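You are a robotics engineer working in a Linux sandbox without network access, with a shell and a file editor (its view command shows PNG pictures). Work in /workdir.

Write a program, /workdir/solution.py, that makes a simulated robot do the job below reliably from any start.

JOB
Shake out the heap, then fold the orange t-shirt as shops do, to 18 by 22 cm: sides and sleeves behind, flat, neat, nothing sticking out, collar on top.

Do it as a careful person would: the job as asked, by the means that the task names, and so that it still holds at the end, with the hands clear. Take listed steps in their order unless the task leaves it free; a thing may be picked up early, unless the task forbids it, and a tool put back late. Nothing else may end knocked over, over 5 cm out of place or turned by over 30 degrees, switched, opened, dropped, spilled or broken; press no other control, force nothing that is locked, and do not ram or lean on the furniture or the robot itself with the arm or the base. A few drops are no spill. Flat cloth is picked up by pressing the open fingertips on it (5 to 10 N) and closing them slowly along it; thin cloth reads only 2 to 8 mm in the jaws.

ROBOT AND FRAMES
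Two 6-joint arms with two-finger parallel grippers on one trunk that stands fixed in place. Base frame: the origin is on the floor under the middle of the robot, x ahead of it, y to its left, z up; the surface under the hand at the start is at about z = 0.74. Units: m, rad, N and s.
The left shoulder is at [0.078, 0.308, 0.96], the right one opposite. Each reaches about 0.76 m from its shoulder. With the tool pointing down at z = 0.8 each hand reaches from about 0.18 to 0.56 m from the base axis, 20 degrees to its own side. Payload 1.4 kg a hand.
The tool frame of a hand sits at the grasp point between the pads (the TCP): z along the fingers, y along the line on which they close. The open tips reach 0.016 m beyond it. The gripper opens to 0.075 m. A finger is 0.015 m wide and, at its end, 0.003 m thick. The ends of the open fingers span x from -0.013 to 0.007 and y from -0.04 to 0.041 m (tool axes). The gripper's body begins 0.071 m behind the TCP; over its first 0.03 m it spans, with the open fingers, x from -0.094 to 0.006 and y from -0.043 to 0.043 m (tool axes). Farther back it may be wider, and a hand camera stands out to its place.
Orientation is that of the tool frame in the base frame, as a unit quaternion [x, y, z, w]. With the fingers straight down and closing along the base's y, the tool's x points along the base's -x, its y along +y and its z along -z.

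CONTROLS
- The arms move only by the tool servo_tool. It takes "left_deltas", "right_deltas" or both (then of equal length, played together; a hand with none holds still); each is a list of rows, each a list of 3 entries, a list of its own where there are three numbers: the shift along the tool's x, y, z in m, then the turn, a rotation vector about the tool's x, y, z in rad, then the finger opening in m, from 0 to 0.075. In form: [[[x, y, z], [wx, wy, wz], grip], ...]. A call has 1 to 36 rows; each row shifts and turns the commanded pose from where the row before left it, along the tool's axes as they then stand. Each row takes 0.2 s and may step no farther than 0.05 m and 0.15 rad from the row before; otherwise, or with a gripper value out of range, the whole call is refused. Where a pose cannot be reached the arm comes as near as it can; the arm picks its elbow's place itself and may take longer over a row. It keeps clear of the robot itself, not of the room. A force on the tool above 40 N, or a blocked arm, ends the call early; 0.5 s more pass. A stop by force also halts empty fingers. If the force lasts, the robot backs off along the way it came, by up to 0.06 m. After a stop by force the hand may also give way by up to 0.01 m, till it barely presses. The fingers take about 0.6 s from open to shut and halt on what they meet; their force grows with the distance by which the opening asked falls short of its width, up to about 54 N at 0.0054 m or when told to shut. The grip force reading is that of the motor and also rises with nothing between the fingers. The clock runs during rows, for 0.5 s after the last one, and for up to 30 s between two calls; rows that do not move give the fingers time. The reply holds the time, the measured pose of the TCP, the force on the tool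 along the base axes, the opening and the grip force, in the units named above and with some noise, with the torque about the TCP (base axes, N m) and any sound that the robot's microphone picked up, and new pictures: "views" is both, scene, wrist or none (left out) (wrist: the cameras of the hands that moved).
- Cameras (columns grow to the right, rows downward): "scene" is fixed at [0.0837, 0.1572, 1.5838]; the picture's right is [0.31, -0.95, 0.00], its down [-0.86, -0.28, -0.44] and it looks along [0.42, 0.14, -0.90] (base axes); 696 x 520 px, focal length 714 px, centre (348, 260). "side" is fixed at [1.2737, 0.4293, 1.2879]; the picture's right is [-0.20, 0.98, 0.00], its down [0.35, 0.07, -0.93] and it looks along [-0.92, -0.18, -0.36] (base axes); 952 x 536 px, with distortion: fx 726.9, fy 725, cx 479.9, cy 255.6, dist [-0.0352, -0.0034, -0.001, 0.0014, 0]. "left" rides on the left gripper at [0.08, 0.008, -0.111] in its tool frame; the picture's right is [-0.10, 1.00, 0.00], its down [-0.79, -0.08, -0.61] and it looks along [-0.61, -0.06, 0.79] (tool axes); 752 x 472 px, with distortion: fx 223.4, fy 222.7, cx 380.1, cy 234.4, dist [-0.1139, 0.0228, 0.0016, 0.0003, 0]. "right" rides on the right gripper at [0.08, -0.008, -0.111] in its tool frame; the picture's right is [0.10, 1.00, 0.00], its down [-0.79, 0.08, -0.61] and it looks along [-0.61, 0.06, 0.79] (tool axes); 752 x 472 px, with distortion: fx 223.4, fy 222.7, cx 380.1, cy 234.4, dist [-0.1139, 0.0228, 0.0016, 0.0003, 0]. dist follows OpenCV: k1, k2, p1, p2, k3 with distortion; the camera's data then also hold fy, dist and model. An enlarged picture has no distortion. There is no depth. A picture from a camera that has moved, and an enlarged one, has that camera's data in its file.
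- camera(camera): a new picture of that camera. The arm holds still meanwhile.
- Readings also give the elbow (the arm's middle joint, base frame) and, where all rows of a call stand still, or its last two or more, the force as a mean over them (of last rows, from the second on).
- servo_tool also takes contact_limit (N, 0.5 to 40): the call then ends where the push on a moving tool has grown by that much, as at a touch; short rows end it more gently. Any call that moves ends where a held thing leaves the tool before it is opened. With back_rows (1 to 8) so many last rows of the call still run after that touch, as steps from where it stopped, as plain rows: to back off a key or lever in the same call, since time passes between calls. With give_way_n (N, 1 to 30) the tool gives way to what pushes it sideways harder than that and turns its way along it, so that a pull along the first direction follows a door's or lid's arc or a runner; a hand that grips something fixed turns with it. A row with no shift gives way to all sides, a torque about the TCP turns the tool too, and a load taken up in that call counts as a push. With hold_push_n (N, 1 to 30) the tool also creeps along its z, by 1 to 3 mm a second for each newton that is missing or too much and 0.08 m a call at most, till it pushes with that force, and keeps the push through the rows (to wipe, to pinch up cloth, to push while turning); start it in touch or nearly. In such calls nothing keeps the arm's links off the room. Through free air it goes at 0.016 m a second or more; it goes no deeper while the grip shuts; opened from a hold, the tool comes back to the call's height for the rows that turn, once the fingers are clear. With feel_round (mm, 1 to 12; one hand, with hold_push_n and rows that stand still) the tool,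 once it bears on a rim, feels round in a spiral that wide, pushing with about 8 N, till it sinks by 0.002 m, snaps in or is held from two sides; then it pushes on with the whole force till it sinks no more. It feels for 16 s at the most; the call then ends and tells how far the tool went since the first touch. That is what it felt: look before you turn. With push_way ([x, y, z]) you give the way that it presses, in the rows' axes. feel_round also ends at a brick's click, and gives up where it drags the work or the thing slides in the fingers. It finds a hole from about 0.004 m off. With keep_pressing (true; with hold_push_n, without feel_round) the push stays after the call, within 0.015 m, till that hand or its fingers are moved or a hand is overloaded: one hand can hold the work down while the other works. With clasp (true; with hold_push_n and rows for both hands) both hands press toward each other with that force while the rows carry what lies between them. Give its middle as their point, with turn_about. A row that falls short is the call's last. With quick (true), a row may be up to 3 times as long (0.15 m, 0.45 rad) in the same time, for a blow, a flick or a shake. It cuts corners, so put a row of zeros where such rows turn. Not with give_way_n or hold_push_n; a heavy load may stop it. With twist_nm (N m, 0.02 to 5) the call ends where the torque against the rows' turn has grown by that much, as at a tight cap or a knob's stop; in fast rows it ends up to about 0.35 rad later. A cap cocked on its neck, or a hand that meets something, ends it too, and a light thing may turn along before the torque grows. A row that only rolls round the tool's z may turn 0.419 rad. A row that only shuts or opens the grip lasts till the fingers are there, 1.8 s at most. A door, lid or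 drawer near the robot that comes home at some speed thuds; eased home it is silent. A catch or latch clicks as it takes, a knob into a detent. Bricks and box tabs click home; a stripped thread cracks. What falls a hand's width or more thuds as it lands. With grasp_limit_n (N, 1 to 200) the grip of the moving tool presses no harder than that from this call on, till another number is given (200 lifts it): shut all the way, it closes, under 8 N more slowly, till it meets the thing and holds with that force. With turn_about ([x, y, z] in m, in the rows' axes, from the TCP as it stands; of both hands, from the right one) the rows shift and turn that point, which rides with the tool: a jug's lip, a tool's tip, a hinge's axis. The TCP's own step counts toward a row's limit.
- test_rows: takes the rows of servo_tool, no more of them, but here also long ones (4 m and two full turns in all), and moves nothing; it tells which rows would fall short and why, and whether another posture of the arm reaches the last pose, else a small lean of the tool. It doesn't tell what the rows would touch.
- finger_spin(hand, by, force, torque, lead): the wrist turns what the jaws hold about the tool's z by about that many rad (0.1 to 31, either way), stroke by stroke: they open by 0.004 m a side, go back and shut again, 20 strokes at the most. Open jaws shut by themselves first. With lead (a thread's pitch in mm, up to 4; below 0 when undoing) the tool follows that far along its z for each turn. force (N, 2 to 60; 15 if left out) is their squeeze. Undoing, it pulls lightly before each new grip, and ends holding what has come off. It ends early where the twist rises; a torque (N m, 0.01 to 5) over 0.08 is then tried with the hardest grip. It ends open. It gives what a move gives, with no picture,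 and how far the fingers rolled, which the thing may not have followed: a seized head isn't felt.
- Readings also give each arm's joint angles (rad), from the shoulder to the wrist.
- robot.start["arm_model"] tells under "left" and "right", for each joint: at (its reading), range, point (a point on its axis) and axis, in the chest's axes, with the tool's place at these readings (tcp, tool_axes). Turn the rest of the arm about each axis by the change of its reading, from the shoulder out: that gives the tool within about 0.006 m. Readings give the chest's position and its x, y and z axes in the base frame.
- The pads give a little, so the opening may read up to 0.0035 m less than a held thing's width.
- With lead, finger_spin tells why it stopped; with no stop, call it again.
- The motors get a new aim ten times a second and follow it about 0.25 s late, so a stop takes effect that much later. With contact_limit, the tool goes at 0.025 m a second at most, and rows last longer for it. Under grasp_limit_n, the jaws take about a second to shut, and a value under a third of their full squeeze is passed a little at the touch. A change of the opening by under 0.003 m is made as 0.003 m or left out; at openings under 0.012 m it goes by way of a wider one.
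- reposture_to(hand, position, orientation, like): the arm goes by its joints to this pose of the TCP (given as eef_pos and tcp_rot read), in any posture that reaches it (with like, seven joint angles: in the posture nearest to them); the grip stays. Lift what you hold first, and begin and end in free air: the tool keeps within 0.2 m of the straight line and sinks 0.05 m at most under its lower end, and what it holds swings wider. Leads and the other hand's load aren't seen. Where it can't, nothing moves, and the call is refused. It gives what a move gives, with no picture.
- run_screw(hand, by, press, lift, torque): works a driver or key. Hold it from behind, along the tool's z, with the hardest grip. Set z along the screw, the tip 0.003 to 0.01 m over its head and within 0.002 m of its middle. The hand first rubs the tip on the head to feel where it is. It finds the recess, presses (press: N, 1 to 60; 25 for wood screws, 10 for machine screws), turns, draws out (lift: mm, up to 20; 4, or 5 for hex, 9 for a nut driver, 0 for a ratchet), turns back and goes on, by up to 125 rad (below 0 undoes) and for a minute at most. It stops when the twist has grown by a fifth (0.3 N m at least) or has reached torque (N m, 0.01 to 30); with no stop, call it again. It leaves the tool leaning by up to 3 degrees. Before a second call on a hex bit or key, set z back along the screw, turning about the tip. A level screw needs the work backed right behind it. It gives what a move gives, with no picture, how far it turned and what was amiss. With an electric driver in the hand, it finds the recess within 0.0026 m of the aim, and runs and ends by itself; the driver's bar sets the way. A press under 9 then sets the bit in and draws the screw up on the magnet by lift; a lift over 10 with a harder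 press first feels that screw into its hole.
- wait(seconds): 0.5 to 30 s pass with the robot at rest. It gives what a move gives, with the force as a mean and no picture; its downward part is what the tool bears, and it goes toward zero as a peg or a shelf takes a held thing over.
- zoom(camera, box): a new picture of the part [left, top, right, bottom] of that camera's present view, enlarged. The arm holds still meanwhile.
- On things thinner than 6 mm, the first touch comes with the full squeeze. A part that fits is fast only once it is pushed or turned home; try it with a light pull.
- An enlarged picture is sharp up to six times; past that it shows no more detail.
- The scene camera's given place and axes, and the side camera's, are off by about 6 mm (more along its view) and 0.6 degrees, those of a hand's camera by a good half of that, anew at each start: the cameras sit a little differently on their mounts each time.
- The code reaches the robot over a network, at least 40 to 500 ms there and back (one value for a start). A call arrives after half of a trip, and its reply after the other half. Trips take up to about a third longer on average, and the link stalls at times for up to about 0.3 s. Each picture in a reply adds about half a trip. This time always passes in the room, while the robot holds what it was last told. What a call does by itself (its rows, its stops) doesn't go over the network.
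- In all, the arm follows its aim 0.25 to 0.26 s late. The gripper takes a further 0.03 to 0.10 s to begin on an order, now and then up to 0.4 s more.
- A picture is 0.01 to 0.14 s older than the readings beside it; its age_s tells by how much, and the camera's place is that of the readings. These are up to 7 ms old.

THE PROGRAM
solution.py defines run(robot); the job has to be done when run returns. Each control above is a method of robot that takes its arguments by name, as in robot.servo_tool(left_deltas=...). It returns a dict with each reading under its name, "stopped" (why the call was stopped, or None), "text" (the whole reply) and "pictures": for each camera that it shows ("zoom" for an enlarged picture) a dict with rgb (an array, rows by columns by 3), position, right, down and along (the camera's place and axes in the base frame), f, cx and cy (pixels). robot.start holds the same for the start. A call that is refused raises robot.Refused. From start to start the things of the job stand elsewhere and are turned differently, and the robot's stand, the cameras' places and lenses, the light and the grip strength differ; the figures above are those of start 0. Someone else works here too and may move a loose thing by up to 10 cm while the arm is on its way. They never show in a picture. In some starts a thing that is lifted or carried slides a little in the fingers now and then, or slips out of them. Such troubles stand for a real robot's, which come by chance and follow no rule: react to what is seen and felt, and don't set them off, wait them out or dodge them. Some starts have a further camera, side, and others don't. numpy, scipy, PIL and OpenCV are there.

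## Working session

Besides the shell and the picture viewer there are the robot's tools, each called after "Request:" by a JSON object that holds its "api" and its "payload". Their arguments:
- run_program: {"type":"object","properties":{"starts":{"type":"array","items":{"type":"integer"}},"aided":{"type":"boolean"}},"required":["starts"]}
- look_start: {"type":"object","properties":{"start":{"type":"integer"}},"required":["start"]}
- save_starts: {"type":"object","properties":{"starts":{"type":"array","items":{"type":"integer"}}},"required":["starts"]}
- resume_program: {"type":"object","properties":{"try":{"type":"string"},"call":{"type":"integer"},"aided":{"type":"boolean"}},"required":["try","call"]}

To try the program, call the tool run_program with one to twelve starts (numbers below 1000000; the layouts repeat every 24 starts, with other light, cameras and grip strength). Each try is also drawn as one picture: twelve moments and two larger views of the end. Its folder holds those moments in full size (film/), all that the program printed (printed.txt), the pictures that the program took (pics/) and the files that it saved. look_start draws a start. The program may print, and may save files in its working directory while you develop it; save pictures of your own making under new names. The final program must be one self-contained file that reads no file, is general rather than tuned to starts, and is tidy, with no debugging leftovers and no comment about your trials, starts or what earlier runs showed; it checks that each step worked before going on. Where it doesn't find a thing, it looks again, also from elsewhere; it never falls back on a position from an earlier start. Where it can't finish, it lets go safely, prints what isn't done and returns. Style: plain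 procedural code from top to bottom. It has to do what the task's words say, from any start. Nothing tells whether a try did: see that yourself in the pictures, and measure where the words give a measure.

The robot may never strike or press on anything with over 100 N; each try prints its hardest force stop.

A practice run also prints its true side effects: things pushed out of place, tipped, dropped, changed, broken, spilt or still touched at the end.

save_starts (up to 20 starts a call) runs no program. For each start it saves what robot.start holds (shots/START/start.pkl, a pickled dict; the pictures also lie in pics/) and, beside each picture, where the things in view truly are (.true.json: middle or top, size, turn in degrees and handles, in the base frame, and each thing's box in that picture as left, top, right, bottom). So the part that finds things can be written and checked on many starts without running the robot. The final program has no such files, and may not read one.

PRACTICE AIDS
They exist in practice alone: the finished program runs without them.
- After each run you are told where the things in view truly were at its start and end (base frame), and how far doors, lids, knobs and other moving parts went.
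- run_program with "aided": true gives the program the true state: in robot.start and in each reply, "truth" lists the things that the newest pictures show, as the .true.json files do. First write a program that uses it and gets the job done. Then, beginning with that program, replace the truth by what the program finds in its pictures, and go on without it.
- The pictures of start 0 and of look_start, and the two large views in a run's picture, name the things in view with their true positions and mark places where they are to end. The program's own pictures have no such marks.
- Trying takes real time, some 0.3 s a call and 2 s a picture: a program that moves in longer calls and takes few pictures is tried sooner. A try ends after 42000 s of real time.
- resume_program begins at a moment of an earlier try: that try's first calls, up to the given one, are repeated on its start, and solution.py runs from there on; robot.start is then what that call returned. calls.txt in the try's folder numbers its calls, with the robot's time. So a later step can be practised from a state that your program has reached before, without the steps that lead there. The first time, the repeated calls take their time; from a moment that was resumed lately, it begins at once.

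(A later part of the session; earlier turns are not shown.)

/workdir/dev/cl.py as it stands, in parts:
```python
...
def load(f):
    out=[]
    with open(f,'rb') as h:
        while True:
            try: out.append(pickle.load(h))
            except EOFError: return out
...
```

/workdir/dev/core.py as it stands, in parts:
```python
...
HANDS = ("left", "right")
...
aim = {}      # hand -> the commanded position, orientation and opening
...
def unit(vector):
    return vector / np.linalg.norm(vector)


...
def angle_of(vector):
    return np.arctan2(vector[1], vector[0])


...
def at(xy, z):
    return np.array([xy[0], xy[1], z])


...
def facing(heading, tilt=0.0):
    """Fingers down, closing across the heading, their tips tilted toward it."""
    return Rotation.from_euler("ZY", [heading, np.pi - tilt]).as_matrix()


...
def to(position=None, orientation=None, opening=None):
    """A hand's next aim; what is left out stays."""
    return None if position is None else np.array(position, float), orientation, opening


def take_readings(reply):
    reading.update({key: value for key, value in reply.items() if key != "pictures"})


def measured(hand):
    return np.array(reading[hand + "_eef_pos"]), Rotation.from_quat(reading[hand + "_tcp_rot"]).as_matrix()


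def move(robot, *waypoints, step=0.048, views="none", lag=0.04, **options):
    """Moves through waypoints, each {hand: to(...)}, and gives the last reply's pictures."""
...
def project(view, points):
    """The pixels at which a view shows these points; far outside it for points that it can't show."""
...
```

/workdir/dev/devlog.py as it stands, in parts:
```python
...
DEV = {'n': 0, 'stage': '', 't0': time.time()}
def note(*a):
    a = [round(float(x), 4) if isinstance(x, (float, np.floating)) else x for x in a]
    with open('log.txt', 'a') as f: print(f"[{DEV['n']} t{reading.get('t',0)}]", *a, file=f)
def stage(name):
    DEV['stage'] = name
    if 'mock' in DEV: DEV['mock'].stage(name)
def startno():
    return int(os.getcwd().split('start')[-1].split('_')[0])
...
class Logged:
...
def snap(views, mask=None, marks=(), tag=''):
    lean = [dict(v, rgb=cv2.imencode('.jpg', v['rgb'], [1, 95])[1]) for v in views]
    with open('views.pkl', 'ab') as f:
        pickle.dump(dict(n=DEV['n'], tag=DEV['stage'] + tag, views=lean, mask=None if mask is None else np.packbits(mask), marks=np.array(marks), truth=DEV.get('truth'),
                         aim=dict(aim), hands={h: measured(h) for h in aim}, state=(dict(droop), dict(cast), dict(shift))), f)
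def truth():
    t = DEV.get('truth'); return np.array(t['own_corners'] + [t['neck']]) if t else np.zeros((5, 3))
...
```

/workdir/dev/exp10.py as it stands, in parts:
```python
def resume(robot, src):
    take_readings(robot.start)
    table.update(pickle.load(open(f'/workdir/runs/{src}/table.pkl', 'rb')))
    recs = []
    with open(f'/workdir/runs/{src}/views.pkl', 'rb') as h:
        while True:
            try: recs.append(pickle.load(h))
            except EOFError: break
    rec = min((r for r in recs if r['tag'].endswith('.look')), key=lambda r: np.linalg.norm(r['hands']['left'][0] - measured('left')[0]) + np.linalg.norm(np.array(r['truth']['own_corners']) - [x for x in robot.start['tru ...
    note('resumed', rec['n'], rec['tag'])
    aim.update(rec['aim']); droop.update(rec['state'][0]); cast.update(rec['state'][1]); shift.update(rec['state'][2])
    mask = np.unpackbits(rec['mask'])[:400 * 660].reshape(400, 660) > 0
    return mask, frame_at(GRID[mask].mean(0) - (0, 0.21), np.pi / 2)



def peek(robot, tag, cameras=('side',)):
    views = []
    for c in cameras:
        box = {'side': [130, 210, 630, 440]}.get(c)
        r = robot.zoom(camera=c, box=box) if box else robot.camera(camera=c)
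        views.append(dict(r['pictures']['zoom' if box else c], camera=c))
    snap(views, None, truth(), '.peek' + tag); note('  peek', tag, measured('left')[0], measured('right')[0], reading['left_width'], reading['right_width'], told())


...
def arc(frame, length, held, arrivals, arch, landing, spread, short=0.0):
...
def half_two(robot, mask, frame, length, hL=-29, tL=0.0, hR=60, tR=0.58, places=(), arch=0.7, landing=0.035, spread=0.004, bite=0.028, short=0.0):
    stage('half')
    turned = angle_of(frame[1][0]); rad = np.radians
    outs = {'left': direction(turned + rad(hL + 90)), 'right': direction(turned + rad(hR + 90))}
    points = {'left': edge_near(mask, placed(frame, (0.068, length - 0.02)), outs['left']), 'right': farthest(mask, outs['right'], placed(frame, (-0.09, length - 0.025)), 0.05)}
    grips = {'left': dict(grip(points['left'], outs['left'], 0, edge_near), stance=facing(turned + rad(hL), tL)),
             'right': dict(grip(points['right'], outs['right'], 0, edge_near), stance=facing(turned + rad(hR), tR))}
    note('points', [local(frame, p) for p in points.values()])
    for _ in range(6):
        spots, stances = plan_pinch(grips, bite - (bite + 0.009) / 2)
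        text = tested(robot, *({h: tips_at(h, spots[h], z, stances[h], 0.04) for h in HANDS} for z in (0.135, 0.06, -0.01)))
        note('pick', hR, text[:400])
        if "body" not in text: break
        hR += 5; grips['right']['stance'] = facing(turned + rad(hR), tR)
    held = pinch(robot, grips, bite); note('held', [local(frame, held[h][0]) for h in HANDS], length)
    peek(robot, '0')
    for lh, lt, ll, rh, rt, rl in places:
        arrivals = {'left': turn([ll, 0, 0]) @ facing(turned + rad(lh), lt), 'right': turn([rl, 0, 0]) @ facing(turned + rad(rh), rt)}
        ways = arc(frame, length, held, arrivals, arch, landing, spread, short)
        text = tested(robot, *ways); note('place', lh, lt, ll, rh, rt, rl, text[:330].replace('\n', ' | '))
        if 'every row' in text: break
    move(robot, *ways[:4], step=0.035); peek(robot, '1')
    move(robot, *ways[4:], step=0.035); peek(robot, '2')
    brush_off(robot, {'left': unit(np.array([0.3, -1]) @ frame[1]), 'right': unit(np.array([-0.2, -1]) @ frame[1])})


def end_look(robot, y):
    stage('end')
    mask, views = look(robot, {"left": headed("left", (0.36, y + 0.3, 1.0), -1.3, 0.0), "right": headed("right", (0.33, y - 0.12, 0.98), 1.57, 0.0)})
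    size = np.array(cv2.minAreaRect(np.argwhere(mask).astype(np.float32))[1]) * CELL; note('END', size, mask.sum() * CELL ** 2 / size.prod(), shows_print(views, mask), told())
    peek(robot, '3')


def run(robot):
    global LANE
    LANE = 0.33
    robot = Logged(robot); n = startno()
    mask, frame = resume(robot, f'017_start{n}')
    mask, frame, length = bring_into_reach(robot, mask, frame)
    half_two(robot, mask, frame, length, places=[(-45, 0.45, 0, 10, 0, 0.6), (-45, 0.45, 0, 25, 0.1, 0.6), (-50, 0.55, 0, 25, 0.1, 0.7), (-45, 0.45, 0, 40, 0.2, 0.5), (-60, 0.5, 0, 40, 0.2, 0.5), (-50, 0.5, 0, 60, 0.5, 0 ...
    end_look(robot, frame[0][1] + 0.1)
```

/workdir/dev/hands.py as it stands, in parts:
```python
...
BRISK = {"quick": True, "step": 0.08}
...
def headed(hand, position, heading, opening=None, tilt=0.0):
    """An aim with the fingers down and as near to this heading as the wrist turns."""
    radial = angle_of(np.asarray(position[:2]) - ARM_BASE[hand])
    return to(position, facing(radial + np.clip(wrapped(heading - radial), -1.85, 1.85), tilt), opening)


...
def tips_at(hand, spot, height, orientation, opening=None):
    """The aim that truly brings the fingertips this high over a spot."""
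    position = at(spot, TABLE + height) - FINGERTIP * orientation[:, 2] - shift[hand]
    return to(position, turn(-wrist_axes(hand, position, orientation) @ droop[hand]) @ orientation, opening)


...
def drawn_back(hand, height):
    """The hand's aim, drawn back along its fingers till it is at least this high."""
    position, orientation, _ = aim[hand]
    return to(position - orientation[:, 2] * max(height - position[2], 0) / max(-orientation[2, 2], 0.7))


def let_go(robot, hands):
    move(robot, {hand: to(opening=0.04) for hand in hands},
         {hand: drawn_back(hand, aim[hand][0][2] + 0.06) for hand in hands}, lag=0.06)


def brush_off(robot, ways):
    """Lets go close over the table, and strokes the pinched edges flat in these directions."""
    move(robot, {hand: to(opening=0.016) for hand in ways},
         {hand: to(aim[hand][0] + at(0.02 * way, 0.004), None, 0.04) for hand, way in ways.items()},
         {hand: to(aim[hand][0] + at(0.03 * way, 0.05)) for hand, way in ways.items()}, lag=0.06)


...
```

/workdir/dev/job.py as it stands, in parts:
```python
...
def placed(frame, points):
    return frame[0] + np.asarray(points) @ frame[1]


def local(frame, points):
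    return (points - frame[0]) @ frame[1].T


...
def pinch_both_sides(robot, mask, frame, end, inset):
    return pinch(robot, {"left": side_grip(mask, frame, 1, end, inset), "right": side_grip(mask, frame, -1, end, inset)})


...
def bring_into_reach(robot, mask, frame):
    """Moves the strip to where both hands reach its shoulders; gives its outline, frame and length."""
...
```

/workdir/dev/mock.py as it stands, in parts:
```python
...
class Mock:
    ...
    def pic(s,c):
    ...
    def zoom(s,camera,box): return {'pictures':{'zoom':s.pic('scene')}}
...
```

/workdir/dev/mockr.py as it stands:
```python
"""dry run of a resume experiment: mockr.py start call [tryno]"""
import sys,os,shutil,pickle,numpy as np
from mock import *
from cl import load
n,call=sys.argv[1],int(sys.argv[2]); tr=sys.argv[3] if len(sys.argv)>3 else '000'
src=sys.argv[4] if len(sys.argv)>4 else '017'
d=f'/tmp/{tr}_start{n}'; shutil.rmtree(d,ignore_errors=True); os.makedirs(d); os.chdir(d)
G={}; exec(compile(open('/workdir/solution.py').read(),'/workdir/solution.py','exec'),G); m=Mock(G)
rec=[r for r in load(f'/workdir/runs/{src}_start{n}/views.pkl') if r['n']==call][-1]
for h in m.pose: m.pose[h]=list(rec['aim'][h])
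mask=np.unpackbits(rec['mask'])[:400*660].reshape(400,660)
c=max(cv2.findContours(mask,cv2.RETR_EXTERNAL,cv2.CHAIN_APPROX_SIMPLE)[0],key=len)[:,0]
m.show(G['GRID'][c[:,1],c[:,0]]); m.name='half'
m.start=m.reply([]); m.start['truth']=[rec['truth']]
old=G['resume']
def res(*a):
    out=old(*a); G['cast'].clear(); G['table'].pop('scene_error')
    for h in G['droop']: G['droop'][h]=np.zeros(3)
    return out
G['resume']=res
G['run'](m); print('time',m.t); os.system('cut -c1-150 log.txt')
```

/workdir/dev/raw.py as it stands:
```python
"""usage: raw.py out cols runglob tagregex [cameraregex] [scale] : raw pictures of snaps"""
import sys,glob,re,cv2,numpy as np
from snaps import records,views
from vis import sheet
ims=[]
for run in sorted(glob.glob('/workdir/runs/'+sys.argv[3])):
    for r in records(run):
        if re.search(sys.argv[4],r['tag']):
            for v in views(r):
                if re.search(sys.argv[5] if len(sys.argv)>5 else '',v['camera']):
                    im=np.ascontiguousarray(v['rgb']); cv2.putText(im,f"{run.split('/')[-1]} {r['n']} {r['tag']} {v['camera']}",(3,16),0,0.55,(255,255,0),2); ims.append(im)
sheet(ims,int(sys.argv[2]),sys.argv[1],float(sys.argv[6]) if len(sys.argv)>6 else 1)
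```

Request:
{"api": "resume_program", "payload": {"try": "017_start96", "call": 65, "aided": true}}

```text
start 96: the program ran to its end; ended at 177 s after 19 calls; force stops 0; side effects: none; picture: runs/020_start96/film.png
truly, at the start (base frame, m): orange t-shirt middle [0.417, 0.351, 0.772], its own corners (two of the hem, then the upper outer ends) [[0.496, 0.355, 0.741], [0.424, 0.346, 0.741], [0.368, 0.449, 0.741], [0.472, 0.274, 0.741]], the middle of its top edge [0.333, 0.373, 0.745], 20% lying open; red mailer left inner wall middle [0.34, -0.158, 0.741], turned to 0.0 degrees (shut 90.0, open 0.0); red mailer left wall top middle [0.34, -0.193, 0.741], turned to 0.0 degrees (shut 90.0, open 0.0); red mailer left outer wall middle [0.34, -0.229, 0.741], turned to -0.0 degrees (shut 90.0, open 0.0); red mailer left front ear middle [0.255, -0.241, 0.741], turned to -0.0 degrees (shut 90.0, open 0.0); red mailer left back ear middle [0.425, -0.241, 0.741], turned to 0.0 degrees (shut 90.0, open 0.0); red mailer left lid wing middle [0.511, -0.249, 0.741], turned to 0.0 degrees (shut 90.0, open 0.0); enamel basin middle [0.654, 0.015, 0.78], turned -88.0 degrees
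truly, at the end (base frame, m): orange t-shirt middle [0.335, -0.045, 0.756], its own corners (two of the hem, then the upper outer ends) [[0.383, -0.116, 0.743], [0.304, -0.102, 0.751], [0.408, -0.096, 0.754], [0.309, -0.079, 0.752]], the middle of its top edge [0.338, -0.089, 0.78], 25% lying open; red mailer left inner wall middle [0.34, -0.158, 0.741], turned to 0.0 degrees (shut 90.0, open 0.0); red mailer left wall top middle [0.34, -0.193, 0.741], turned to 0.0 degrees (shut 90.0, open 0.0); red mailer left outer wall middle [0.34, -0.229, 0.741], turned to -0.0 degrees (shut 90.0, open 0.0); red mailer left front ear middle [0.255, -0.241, 0.741], turned to -0.0 degrees (shut 90.0, open 0.0); red mailer left back ear middle [0.425, -0.241, 0.741], turned to 0.0 degrees (shut 90.0, open 0.0); red mailer middle [0.34, -0.35, 0.741], turned -90.0 degrees; red mailer left lid wing middle [0.511, -0.249, 0.741], turned to 0.0 degrees (shut 90.0, open 0.0); red mailer front wall middle [0.254, -0.35, 0.741], turned to -0.0 degrees (shut 90.0, open 0.0); red mailer back wall middle [0.427, -0.35, 0.741], turned to -0.0 degrees (shut 90.0, open 0.0); red mailer lid middle [0.511, -0.35, 0.741], turned to 0.0 degrees (shut 90.0, open 0.0); red mailer right outer wall middle [0.34, -0.471, 0.741], turned to -0.0 degrees (shut 90.0, open 0.0); red mailer right back ear middle [0.425, -0.459, 0.741], turned to -0.0 degrees (shut 90.0, open 0.0); red mailer tuck flap middle [0.593, -0.35, 0.741], turned to 0.0 degrees (shut 90.0, open 0.0); enamel basin middle [0.654, 0.015, 0.78], turned -88.0 degrees; red mailer right lid wing middle [0.511, -0.451, 0.741], turned to 0.0 degrees (shut 90.0, open 0.0)
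truly, parts that move: red mailer left inner wall turns from 90 (shut) to 0 (open) degrees: 0 at the start, 0 to 0 on the way, 0 at the end; red mailer left wall top turns from 90 (shut) to 0 (open) degrees: 0 at the start, 0 to 0 on the way, 0 at the end; red mailer left outer wall turns from 90 (shut) to 0 (open) degrees: -0 at the start, -0 to -0 on the way, -0 at the end; red mailer left front ear turns from 90 (shut) to 0 (open) degrees: -0 at the start, -0 to -0 on the way, -0 at the end; red mailer left back ear turns from 90 (shut) to 0 (open) degrees: 0 at the start, 0 to 0 on the way, 0 at the end; red mailer left lid wing turns from 90 (shut) to 0 (open) degrees: 0 at the start, 0 to 0 on the way, 0 at the end; red mailer front wall turns from 90 (shut) to 0 (open) degrees: 0 at the start, 0 to 0 on the way, -0 at the end; red mailer back wall turns from 90 (shut) to 0 (open) degrees: -0 at the start, -0 to -0 on the way, -0 at the end
```

```bash
cd /workdir/dev; cut -c1-420 ../runs/020_start96/log.txt; python raw.py a.png 3 '020_*' 'peek|end'
```

```text
[0 t144.1] resumed 65 tuck.look
[0 t144.1]   profile [-0.004  0.42 ] [-0.086 -0.092 -0.094 -0.093 -0.091 -0.089 -0.086  0.088  0.092  0.092  0.091  0.087  0.086  0.086]
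[0 t144.1] strip [0.328 0.132] 90 0.4203
[1 t146.4]   pinch left [0.418 0.168] moved [0.079 0.001] agreed 38.0 shift [ 4.541  3.99  -0.025]
[1 t146.4]   pinch right [0.24  0.158] moved [1.898 0.013] agreed 14.0 shift [ 1.36   0.034 -1.946]
[2 t149.8]   closed left bite 0.028 0.009 head -90 tilt 0.52 off 0 lag [ 1.498 -3.288 19.137] 12.6 w 0.0028 53.9
[2 t149.8]   closed right bite 0.028 0.009 head 90 tilt 0.52 off 0 lag [ 8.431 19.519 22.952] 4.7 w 0.0022 53.3
[5 t156.4] drag look [0, 55, 96] area 0.0714 open 0.48 top 0.771 [ 0.382 -0.127  0.749  0.321 -0.115  0.762  0.398  0.212  0.755  0.283  0.186  0.761  0.32   0.276  0.745]
[5 t156.4]   profile [-0.008  0.407] [-0.083 -0.088 -0.09  -0.089 -0.089 -0.089 -0.086  0.079  0.09   0.092  0.091  0.089  0.087  0.086]
[5 t156.4] strip [ 0.339 -0.124] 92 0.4065
[5 t156.4] points [array([0.071, 0.392]), array([-0.089,  0.397])]
[6 t156.4] pick 60 right hand would fall short: row 3 (row 3: the arm would meet the robot's body; short by 0.052 m and 0.0 rad; another posture of the arm reaches the last pose)
[7 t156.4] pick 65 every row is in reach
[8 t159.3]   pinch left [0.393 0.27 ] moved [0.399 0.799] agreed 106.0 shift [4.489 0.749 3.805]
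[8 t159.3]   pinch right [0.234 0.269] moved [ 7.751 -4.044] agreed 16.0 shift [-1.751 -0.304 -3.596]
[9 t162.7]   closed left bite 0.028 0.009 head -27 tilt 0.0 off 0 lag [ 0.564 -3.317 17.451] 12.9 w 0.0025 53.6
[9 t162.7]   closed right bite 0.028 0.009 head 67 tilt 0.58 off 5 lag [ 7.438 17.032 28.572] 6.2 w 0.0028 54.1
[9 t162.7] held [array([0.058, 0.368]), array([-0.056,  0.38 ])] 0.4065
[10 t162.7]   peek 0 [0.386 0.259 0.758] [0.256 0.27  0.763] 0.0025 0.0028 open 0.5 top 0.768 [ 0.382 -0.115  0.746  0.308 -0.103  0.759  0.4    0.229  0.746  0.29   0.214  0.759  0.326  0.287  0.746]
[11 t162.7] place -45 0.45 0 10 0 0.6 left hand would fall short: row 4, 5 (row 4: the arm would meet the other arm; short by 0.043 m and 0.07 rad; no clear posture reaches the last pose from here; it does with the tool turned by [-0.175, 0.157, -0.122] rad about the base axes)
[12 t162.7] place -45 0.45 0 25 0.1 0.6 every row is in reach
[14 t165.4]   peek 1 [0.382 0.073 0.886] [0.275 0.053 0.897] 0.0025 0.0028 open 0.27 top 0.897 [ 0.382 -0.115  0.746  0.308 -0.103  0.759  0.401  0.049  0.85   0.318 -0.001  0.81   0.323  0.092  0.858]
[16 t167.7]   peek 2 [ 0.388 -0.076  0.787] [ 0.283 -0.105  0.795] 0.0025 0.0028 open 0.23 top 0.804 [ 0.383 -0.116  0.748  0.304 -0.103  0.751  0.408 -0.093  0.753  0.309 -0.08   0.751  0.334 -0.055  0.774]
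[18 t176.0] end look [0, 64, 114] area 0.0355 open 0.25 top 0.809 [ 0.383 -0.116  0.743  0.304 -0.102  0.751  0.408 -0.096  0.754  0.309 -0.079  0.752  0.338 -0.089  0.78 ]
[18 t176.0]   print [np.int64(527), np.int64(490), np.int64(29)]
[18 t176.0] END [0.196 0.217] 0.8373 True open 0.25 top 0.809 [ 0.383 -0.116  0.743  0.304 -0.102  0.751  0.408 -0.096  0.754  0.309 -0.079  0.752  0.338 -0.089  0.78 ]
[19 t176.0]   peek 3 [0.356 0.277 0.995] [ 0.327 -0.145  0.98 ] 0.0 0.0 open 0.25 top 0.809 [ 0.383 -0.116  0.743  0.304 -0.102  0.751  0.408 -0.096  0.754  0.309 -0.079  0.752  0.338 -0.089  0.78 ]
```

View /workdir/view/a.png

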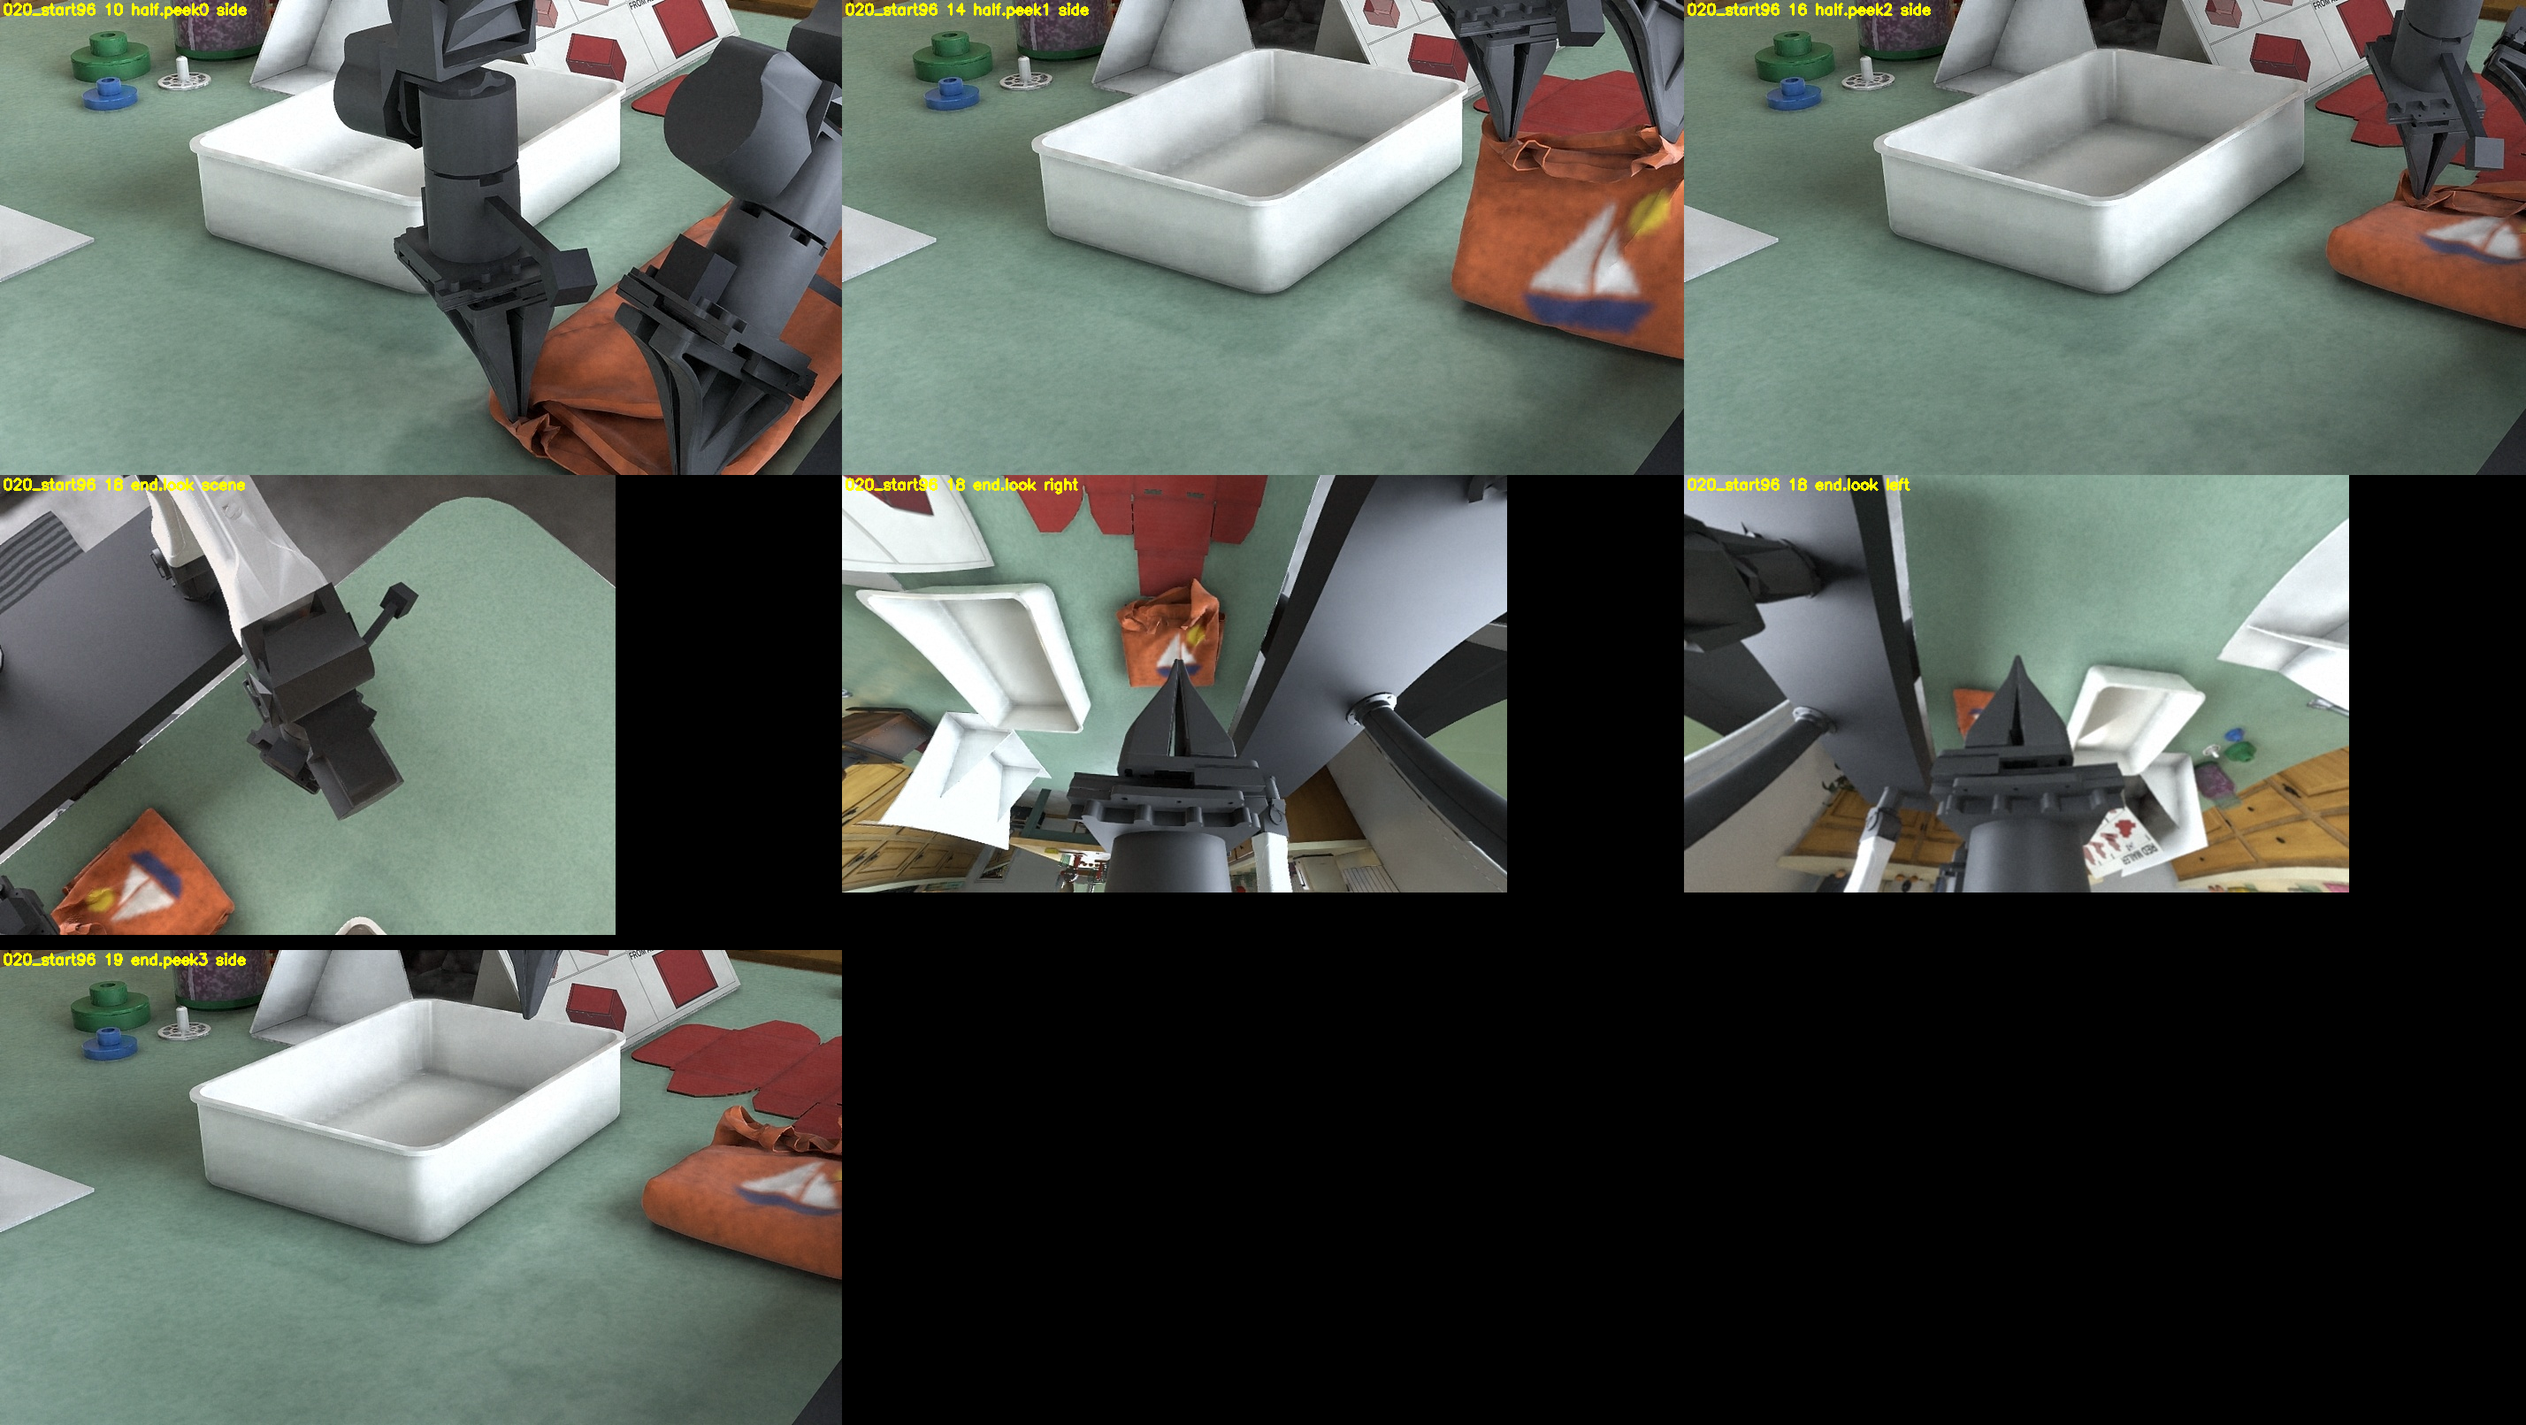

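```bash
cd /workdir/dev; python - <<'E'
s=open('exp10.py').read()
s=s.replace('''        box = {'side': [130, 210, 630, 440]}.get(c)
''','''        pic = DEV['start']['pictures'][c]; v = dict(pic, position=np.array(pic['position']), axes=np.array([pic[k] for k in ("right", "down", "along")]).T)
        mid = (measured('left')[0] + measured('right')[0]) / 2 if where is None else np.array(where)
        px = project(v, mid + np.array(list(product((-0.12, 0.12), (-0.07, 0.1), (-0.06, 0.04))))); H, W = pic['rgb'].shape[:2]
        box = [int(x) for x in np.r_[np.clip(px.min(0), 0, (W - 60, H - 60)), np.clip(px.max(0), 60, (W, H))]]
''').replace("def peek(robot, tag, cameras=('side',)):","def peek(robot, tag, cameras=('side',), where=None):")
s=s.replace("    take_readings(robot.start)\n","    take_readings(robot.start); DEV['start'] = pickle.load(open(f'/workdir/runs/{src}/start.pkl', 'rb'))\n")
s=s.replace("    peek(robot, '3')","""    peek(robot, '3', where=(0.33, y - 0.05, 0.78))
    r = robot.zoom(camera='right', box=[250, 60, 510, 280]); snap([dict(r['pictures']['zoom'], camera='right')], None, truth(), '.peek4')""")
s=s.replace('"right": headed("right", (0.33, y - 0.12, 0.98), 1.57, 0.0)})','"right": headed("right", (0.33, y - 0.06, 0.98), 1.57, 0.0)})')
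s=s.replace("(0.36, y + 0.3, 1.0), -1.3","(0.36, y + 0.24, 1.0), -1.3")
s=s.replace("""    brush_off(robot, {'left': unit(np.array([0.3, -1]) @ frame[1]), 'right': unit(np.array([-0.2, -1]) @ frame[1])})
""","""    move(robot, {h: to(opening=0.03) for h in HANDS}, {h: to() for h in HANDS}); peek(robot, '2b')
    move(robot, {h: drawn_back(h, aim[h][0][2] + 0.06) for h in HANDS}, lag=0.06)
""")
s=s.replace("places=[(-45, 0.45, 0, 10, 0, 0.6),","spread=0.018, short=-0.005, places=[(-45, 0.45, 0, 10, 0, 0.6),")
s=s.replace("LANE = 0.33","LANE = 0.335")
open('exp10.py','w').write(s)
E
cat core.py hands.py job.py devlog.py exp10.py > ../solution.py; python mockr.py 96 70 | cut -c1-150 | grep -v -E "HULL|CLOSE"
```

```text
[0 t0] resumed 70 drag.look
[0 t0]   profile [-0.01   0.408] [-0.087 -0.087 -0.089 -0.089 -0.089 -0.088 -0.085  0.083  0.089  0.093  0.091  0.089  0.087  0.087]
[0 t0] strip [ 0.325 -0.122] 90 0.406
[0 t0] points [array([0.071, 0.392]), array([-0.088,  0.397])]
[1 t0] pick 60 every row is in reach
[2 t2.5]   pinch left [0.396 0.27 ] moved [0. 0.] agreed 0.0 shift [0. 0. 0.]
[2 t2.5]   pinch right [0.237 0.275] moved [ 1.652 -0.954] agreed 0.0 shift [0. 0. 0.]
[3 t4.6]   closed left bite 0.028 0.009 head -29 tilt 0.0 off 0 lag [0. 0. 0.] 0 w 0.004 50.0
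[3 t4.6]   closed right bite 0.028 0.009 head 60 tilt 0.58 off 0 lag [0. 0. 0.] 0 w 0.004 50.0
[3 t4.6] held [array([0.058, 0.368]), array([-0.062,  0.382])] 0.406
[4 t4.6]   peek 0 [0.392 0.262 0.744] [0.242 0.262 0.73 ] 0.004 0.004 open 0.9 top 0.75 [0. 0. 0. 0. 0. 0. 0. 0. 0. 0. 0. 0. 0. 0. 0.]
[5 t4.6] place -45 0.45 0 10 0 0.6 every row is in reach
[7 t7.1]   peek 1 [0.398 0.066 0.889] [0.243 0.054 0.897] 0.004 0.004 open 0.9 top 0.75 [0. 0. 0. 0. 0. 0. 0. 0. 0. 0. 0. 0. 0. 0. 0.]
[9 t9.4]   peek 2 [ 0.396 -0.084  0.789] [ 0.245 -0.112  0.788] 0.004 0.004 open 0.9 top 0.75 [0. 0. 0. 0. 0. 0. 0. 0. 0. 0. 0. 0. 0. 0. 0.]
[11 t10.5]   peek 2b [ 0.396 -0.084  0.789] [ 0.245 -0.112  0.788] 0.03 0.03 open 0.9 top 0.75 [0. 0. 0. 0. 0. 0. 0. 0. 0. 0. 0. 0. 0. 0. 0.]
[13 t13.9] end look [0, 0, 0] area 0.0714 open 0.9 top 0.75 [0. 0. 0. 0. 0. 0. 0. 0. 0. 0. 0. 0. 0. 0. 0.]
[13 t13.9]   print [np.int64(0), np.int64(0), np.int64(0)]
[13 t13.9] END [0.426 0.182] 0.9208 False open 0.9 top 0.75 [0. 0. 0. 0. 0. 0. 0. 0. 0. 0. 0. 0. 0. 0. 0.]
[14 t13.9]   peek 3 [0.36  0.218 1.   ] [ 0.33  -0.082  0.98 ] 0.004 0.004 open 0.9 top 0.75 [0. 0. 0. 0. 0. 0. 0. 0. 0. 0. 0. 0. 0. 0. 0.]
time 13.899999999999999
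```

Request:
{"api": "resume_program", "payload": {"try": "017_start96", "call": 65, "aided": true}}

```text
start 96: the program ran to its end; ended at 177 s after 20 calls; force stops 0; side effects: none; picture: runs/021_start96/film.png
truly, at the start (base frame, m): orange t-shirt middle [0.417, 0.351, 0.772], its own corners (two of the hem, then the upper outer ends) [[0.496, 0.355, 0.741], [0.424, 0.346, 0.741], [0.368, 0.449, 0.741], [0.472, 0.274, 0.741]], the middle of its top edge [0.333, 0.373, 0.745], 20% lying open; red mailer left inner wall middle [0.34, -0.158, 0.741], turned to 0.0 degrees (shut 90.0, open 0.0); red mailer left wall top middle [0.34, -0.193, 0.741], turned to 0.0 degrees (shut 90.0, open 0.0); red mailer left outer wall middle [0.34, -0.229, 0.741], turned to -0.0 degrees (shut 90.0, open 0.0); red mailer left front ear middle [0.255, -0.241, 0.741], turned to -0.0 degrees (shut 90.0, open 0.0); red mailer left back ear middle [0.425, -0.241, 0.741], turned to 0.0 degrees (shut 90.0, open 0.0); red mailer left lid wing middle [0.511, -0.249, 0.741], turned to 0.0 degrees (shut 90.0, open 0.0); enamel basin middle [0.654, 0.015, 0.78], turned -88.0 degrees
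truly, at the end (base frame, m): orange t-shirt middle [0.339, -0.061, 0.757], its own corners (two of the hem, then the upper outer ends) [[0.382, -0.116, 0.745], [0.309, -0.102, 0.749], [0.408, -0.13, 0.757], [0.311, -0.129, 0.749]], the middle of its top edge [0.333, -0.079, 0.773], 23% lying open; red mailer left inner wall middle [0.34, -0.158, 0.741], turned to 0.0 degrees (shut 90.0, open 0.0); red mailer left wall top middle [0.34, -0.193, 0.741], turned to 0.0 degrees (shut 90.0, open 0.0); red mailer left outer wall middle [0.34, -0.229, 0.741], turned to -0.0 degrees (shut 90.0, open 0.0); red mailer left front ear middle [0.255, -0.241, 0.741], turned to -0.0 degrees (shut 90.0, open 0.0); red mailer left back ear middle [0.425, -0.241, 0.741], turned to 0.0 degrees (shut 90.0, open 0.0); red mailer left lid wing middle [0.511, -0.249, 0.741], turned to 0.0 degrees (shut 90.0, open 0.0); red mailer middle [0.34, -0.35, 0.741], turned -90.0 degrees; red mailer front wall middle [0.254, -0.35, 0.741], turned to -0.0 degrees (shut 90.0, open 0.0); red mailer back wall middle [0.427, -0.35, 0.741], turned to -0.0 degrees (shut 90.0, open 0.0); red mailer lid middle [0.511, -0.35, 0.741], turned to 0.0 degrees (shut 90.0, open 0.0); enamel basin middle [0.654, 0.015, 0.78], turned -88.0 degrees; red mailer tuck flap middle [0.593, -0.35, 0.741], turned to 0.0 degrees (shut 90.0, open 0.0)
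truly, parts that move: red mailer left inner wall turns from 90 (shut) to 0 (open) degrees: 0 at the start, 0 to 0 on the way, 0 at the end; red mailer left wall top turns from 90 (shut) to 0 (open) degrees: 0 at the start, 0 to 0 on the way, 0 at the end; red mailer left outer wall turns from 90 (shut) to 0 (open) degrees: -0 at the start, -0 to -0 on the way, -0 at the end; red mailer left front ear turns from 90 (shut) to 0 (open) degrees: -0 at the start, -0 to -0 on the way, -0 at the end; red mailer left back ear turns from 90 (shut) to 0 (open) degrees: 0 at the start, 0 to 0 on the way, 0 at the end; red mailer left lid wing turns from 90 (shut) to 0 (open) degrees: 0 at the start, 0 to 0 on the way, 0 at the end; red mailer front wall turns from 90 (shut) to 0 (open) degrees: 0 at the start, 0 to 0 on the way, -0 at the end; red mailer back wall turns from 90 (shut) to 0 (open) degrees: -0 at the start, -0 to -0 on the way, -0 at the end
```

```bash
cd /workdir/dev; cut -c1-330 ../runs/021_start96/log.txt | tail -n +8; python raw.py a.png 3 '021_*' 'peek' '' 0.7
```

```text
[5 t155.9] drag look [0, 52, 94] area 0.0715 open 0.49 top 0.771 [ 0.383 -0.124  0.749  0.324 -0.112  0.762  0.41   0.212  0.755  0.294  0.19   0.761  0.334  0.279  0.745]
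[5 t155.9]   profile [-0.006  0.411] [-0.084 -0.088 -0.091 -0.09  -0.089 -0.088 -0.086  0.081  0.09   0.091  0.092  0.089  0.088  0.086]
[5 t155.9] strip [ 0.341 -0.124] 91 0.4089
[5 t155.9] points [array([0.071, 0.395]), array([-0.088,  0.4  ])]
[6 t155.9] pick 60 every row is in reach
[7 t158.7]   pinch left [0.406 0.272] moved [0. 0.] agreed 105.0 shift [4.542 0.597 3.733]
[7 t158.7]   pinch right [0.248 0.275] moved [ 8.267 -4.619] agreed 15.0 shift [-0.341 -0.761 -4.983]
[8 t162.1]   closed left bite 0.028 0.009 head -28 tilt 0.0 off 0 lag [ 0.979 -2.498 17.653] 10.8 w 0.0025 53.6
[8 t162.1]   closed right bite 0.028 0.009 head 61 tilt 0.58 off 0 lag [ 7.376 16.146 28.202] 5.0 w 0.0025 44.7
[8 t162.1] held [array([0.058, 0.37 ]), array([-0.055,  0.381])] 0.4089
[9 t162.1]   peek 0 [0.398 0.26  0.758] [0.268 0.275 0.763] 0.0025 0.0025 open 0.5 top 0.767 [ 0.384 -0.113  0.746  0.312 -0.1    0.757  0.412  0.229  0.746  0.301  0.215  0.759  0.338  0.289  0.744]
[10 t162.1] place -45 0.45 0 10 0 0.6 every row is in reach
[12 t164.8]   peek 1 [0.4   0.069 0.886] [0.269 0.055 0.899] 0.0022 0.0025 open 0.26 top 0.898 [ 0.384 -0.114  0.746  0.313 -0.101  0.757  0.407  0.039  0.868  0.308  0.008  0.856  0.329  0.087  0.861]
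[14 t167.1]   peek 2 [ 0.401 -0.081  0.784] [ 0.276 -0.107  0.796] 0.0022 0.0025 open 0.21 top 0.798 [ 0.381 -0.117  0.744  0.309 -0.102  0.748  0.409 -0.112  0.769  0.31  -0.129  0.757  0.334 -0.066  0.776]
[16 t173.2]   peek 2b [ 0.404 -0.081  0.785] [ 0.271 -0.109  0.795] 0.0301 0.0295 open 0.22 top 0.792 [ 0.38  -0.117  0.744  0.309 -0.102  0.748  0.407 -0.123  0.763  0.311 -0.129  0.75   0.336 -0.075  0.774]
[18 t176.6] end look [0, 87, 98] area 0.0343 open 0.23 top 0.803 [ 0.382 -0.116  0.745  0.309 -0.102  0.749  0.408 -0.13   0.757  0.311 -0.129  0.749  0.333 -0.079  0.773]
[18 t176.6]   print [np.int64(266), np.int64(341), np.int64(40)]
[18 t176.6] END [0.2   0.192] 0.8925 True open 0.23 top 0.803 [ 0.382 -0.116  0.745  0.309 -0.102  0.749  0.408 -0.13   0.757  0.311 -0.129  0.749  0.333 -0.079  0.773]
[19 t176.6]   peek 3 [0.356 0.216 0.997] [ 0.328 -0.085  0.981] 0.0 0.0 open 0.23 top 0.803 [ 0.382 -0.116  0.745  0.309 -0.102  0.749  0.408 -0.13   0.757  0.311 -0.129  0.749  0.333 -0.079  0.773]
```

View /workdir/view/a.png

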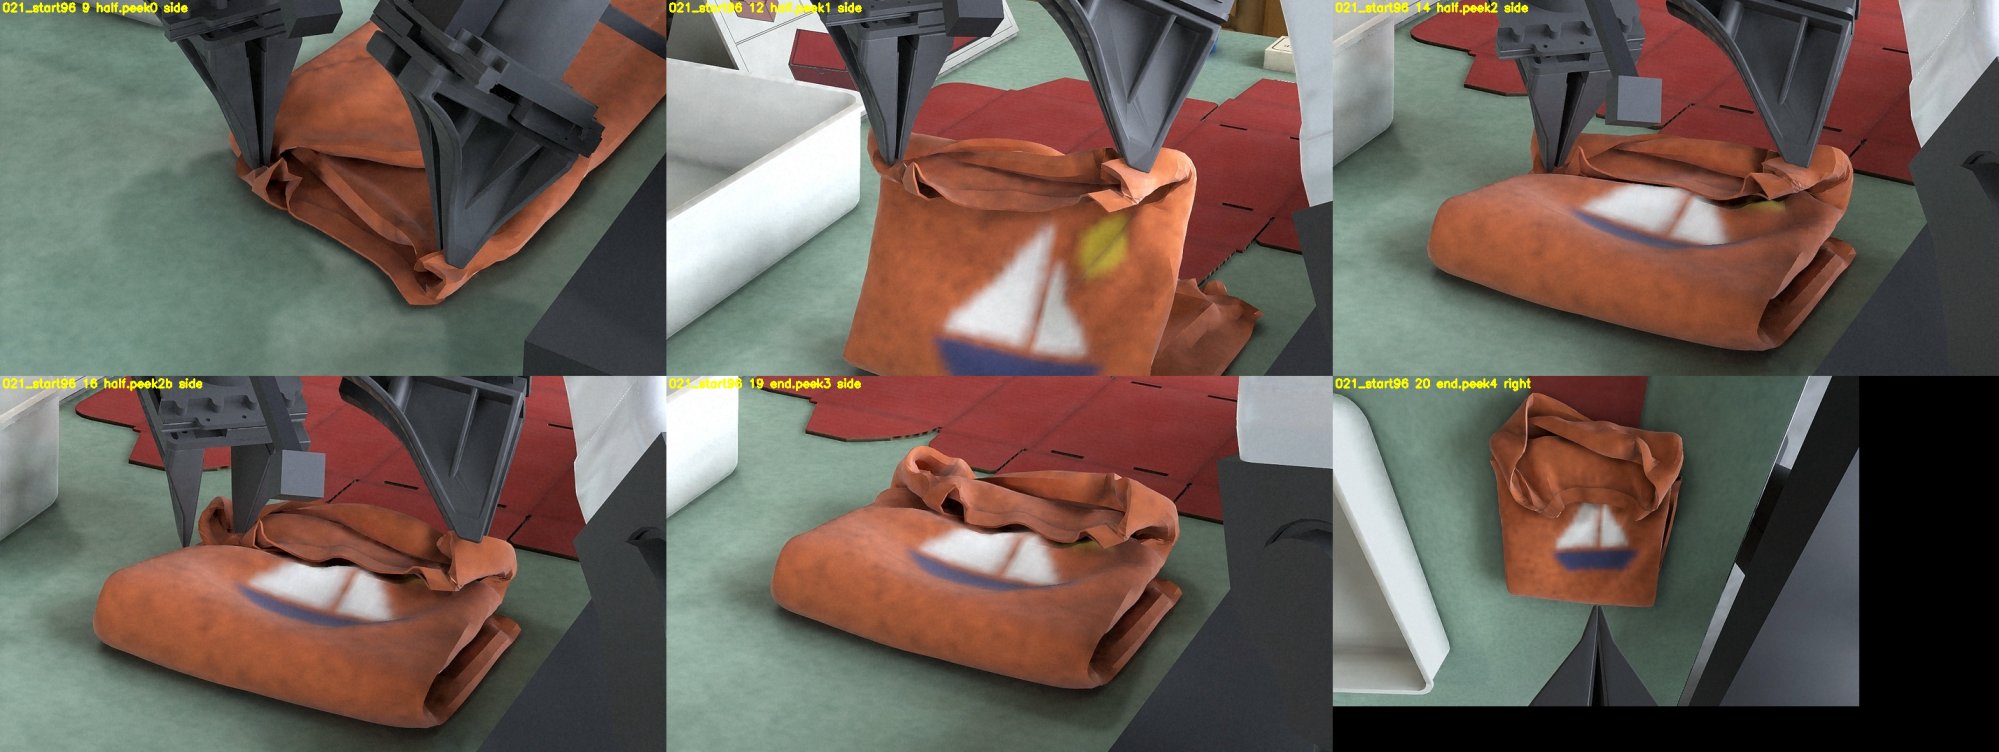

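```bash
cd /workdir/dev; python - <<'E'
s=open('exp10.py').read()
i=s.index('def run(robot)')
s=s[:i]+'''def half_side(robot, mask, frame, length, arch=0.6, landing=0.035, spread=0.018, short=0.05, inset=0.018):
    stage('half')
    held = pinch_both_sides(robot, mask, frame, 1, inset); note('held', [local(frame, held[h][0]) for h in HANDS], length)
    ways = arc(frame, length, held, {h: held[h][1] for h in HANDS}, arch, landing, spread, short)
    move(robot, *ways, step=0.035); peek(robot, '2')
    let_go(robot, HANDS)


def rake(robot, frame, path, opening=0.07, tilt=0.55):
    stage('rake')
    stance = facing(angle_of(-frame[1][1]), tilt)
    move(robot, {'right': to(aim['right'][0] + (0, -0.15, 0.05))}, {'right': headed('right', (0.3, -0.33, 0.92), 1.2)}, **BRISK)
    ways = [{'left': tips_at('left', placed(frame, (0, v)), z, stance, opening)} for v, z in path]
    where = at(placed(frame, (0, 0.04)), 0.785)
    move(robot, {'left': tips_at('left', placed(frame, (0, path[0][0])), 0.07, stance, opening)}, ways[0], step=0.03); peek(robot, '3', where=where)
    move(robot, *ways[1:3], step=0.02); peek(robot, '4', where=where)
    move(robot, *ways[3:], step=0.02); peek(robot, '5', where=where)


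def run(robot):
    global LANE
    LANE = 0.325
    robot = Logged(robot); n = startno()
    mask, frame = resume(robot, f'017_start{n}')
    mask, frame, length = bring_into_reach(robot, mask, frame)
    half_side(robot, mask, frame, length)
    rake(robot, frame, [(0.125, 0.022), (0.09, 0.017), (0.04, 0.018), (0.0, 0.022), (-0.04, 0.025)])
    end_look(robot, frame[0][1] + 0.1)
'''
open('exp10.py','w').write(s)
E
cat core.py hands.py job.py devlog.py exp10.py > ../solution.py; python mockr.py 96 70 | cut -c1-150 | tail -22
```

```text
[0 t0] resumed 70 drag.look
[0 t0]   profile [-0.01   0.408] [-0.087 -0.087 -0.089 -0.089 -0.089 -0.088 -0.085  0.083  0.089  0.093  0.091  0.089  0.087  0.087]
[0 t0] strip [ 0.325 -0.122] 90 0.406
[1 t2.5]   pinch left [0.41  0.252] moved [2. 0.] agreed 0.0 shift [0. 0. 0.]
[1 t2.5]   pinch right [0.24  0.268] moved [-2.  0.] agreed 0.0 shift [0. 0. 0.]
[2 t4.6]   closed left bite 0.028 0.009 head -90 tilt 0.52 off 0 lag [0. 0. 0.] 0 w 0.004 50.0
[2 t4.6]   closed right bite 0.028 0.009 head 90 tilt 0.52 off 0 lag [0. 0. 0.] 0 w 0.004 50.0
[2 t4.6] held [array([0.059, 0.374]), array([-0.059,  0.39 ])] 0.406
[4 t8.7]   peek 2 [ 0.402 -0.032  0.789] [ 0.248 -0.064  0.789] 0.004 0.004 open 0.9 top 0.75 [0. 0. 0. 0. 0. 0. 0. 0. 0. 0. 0. 0. 0. 0. 0.]
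[8 t13.2]   peek 3 [0.325 0.011 0.776] [ 0.3  -0.33  0.92] 0.07 0.04 open 0.9 top 0.75 [0. 0. 0. 0. 0. 0. 0. 0. 0. 0. 0. 0. 0. 0. 0.]
[10 t14.9]   peek 4 [ 0.325 -0.074  0.772] [ 0.3  -0.33  0.92] 0.07 0.04 open 0.9 top 0.75 [0. 0. 0. 0. 0. 0. 0. 0. 0. 0. 0. 0. 0. 0. 0.]
[12 t16.4]   peek 5 [ 0.325 -0.154  0.779] [ 0.3  -0.33  0.92] 0.07 0.04 open 0.9 top 0.75 [0. 0. 0. 0. 0. 0. 0. 0. 0. 0. 0. 0. 0. 0. 0.]
[13 t18.7] end look [0, 0, 0] area 0.0714 open 0.9 top 0.75 [0. 0. 0. 0. 0. 0. 0. 0. 0. 0. 0. 0. 0. 0. 0.]
[13 t18.7]   print [np.int64(0), np.int64(0), np.int64(0)]
[13 t18.7] END [0.426 0.182] 0.9208 False open 0.9 top 0.75 [0. 0. 0. 0. 0. 0. 0. 0. 0. 0. 0. 0. 0. 0. 0.]
[14 t18.7]   peek 3 [0.36  0.218 1.   ] [ 0.33  -0.082  0.98 ] 0.004 0.004 open 0.9 top 0.75 [0. 0. 0. 0. 0. 0. 0. 0. 0. 0. 0. 0. 0. 0. 0.]
time 18.7
```

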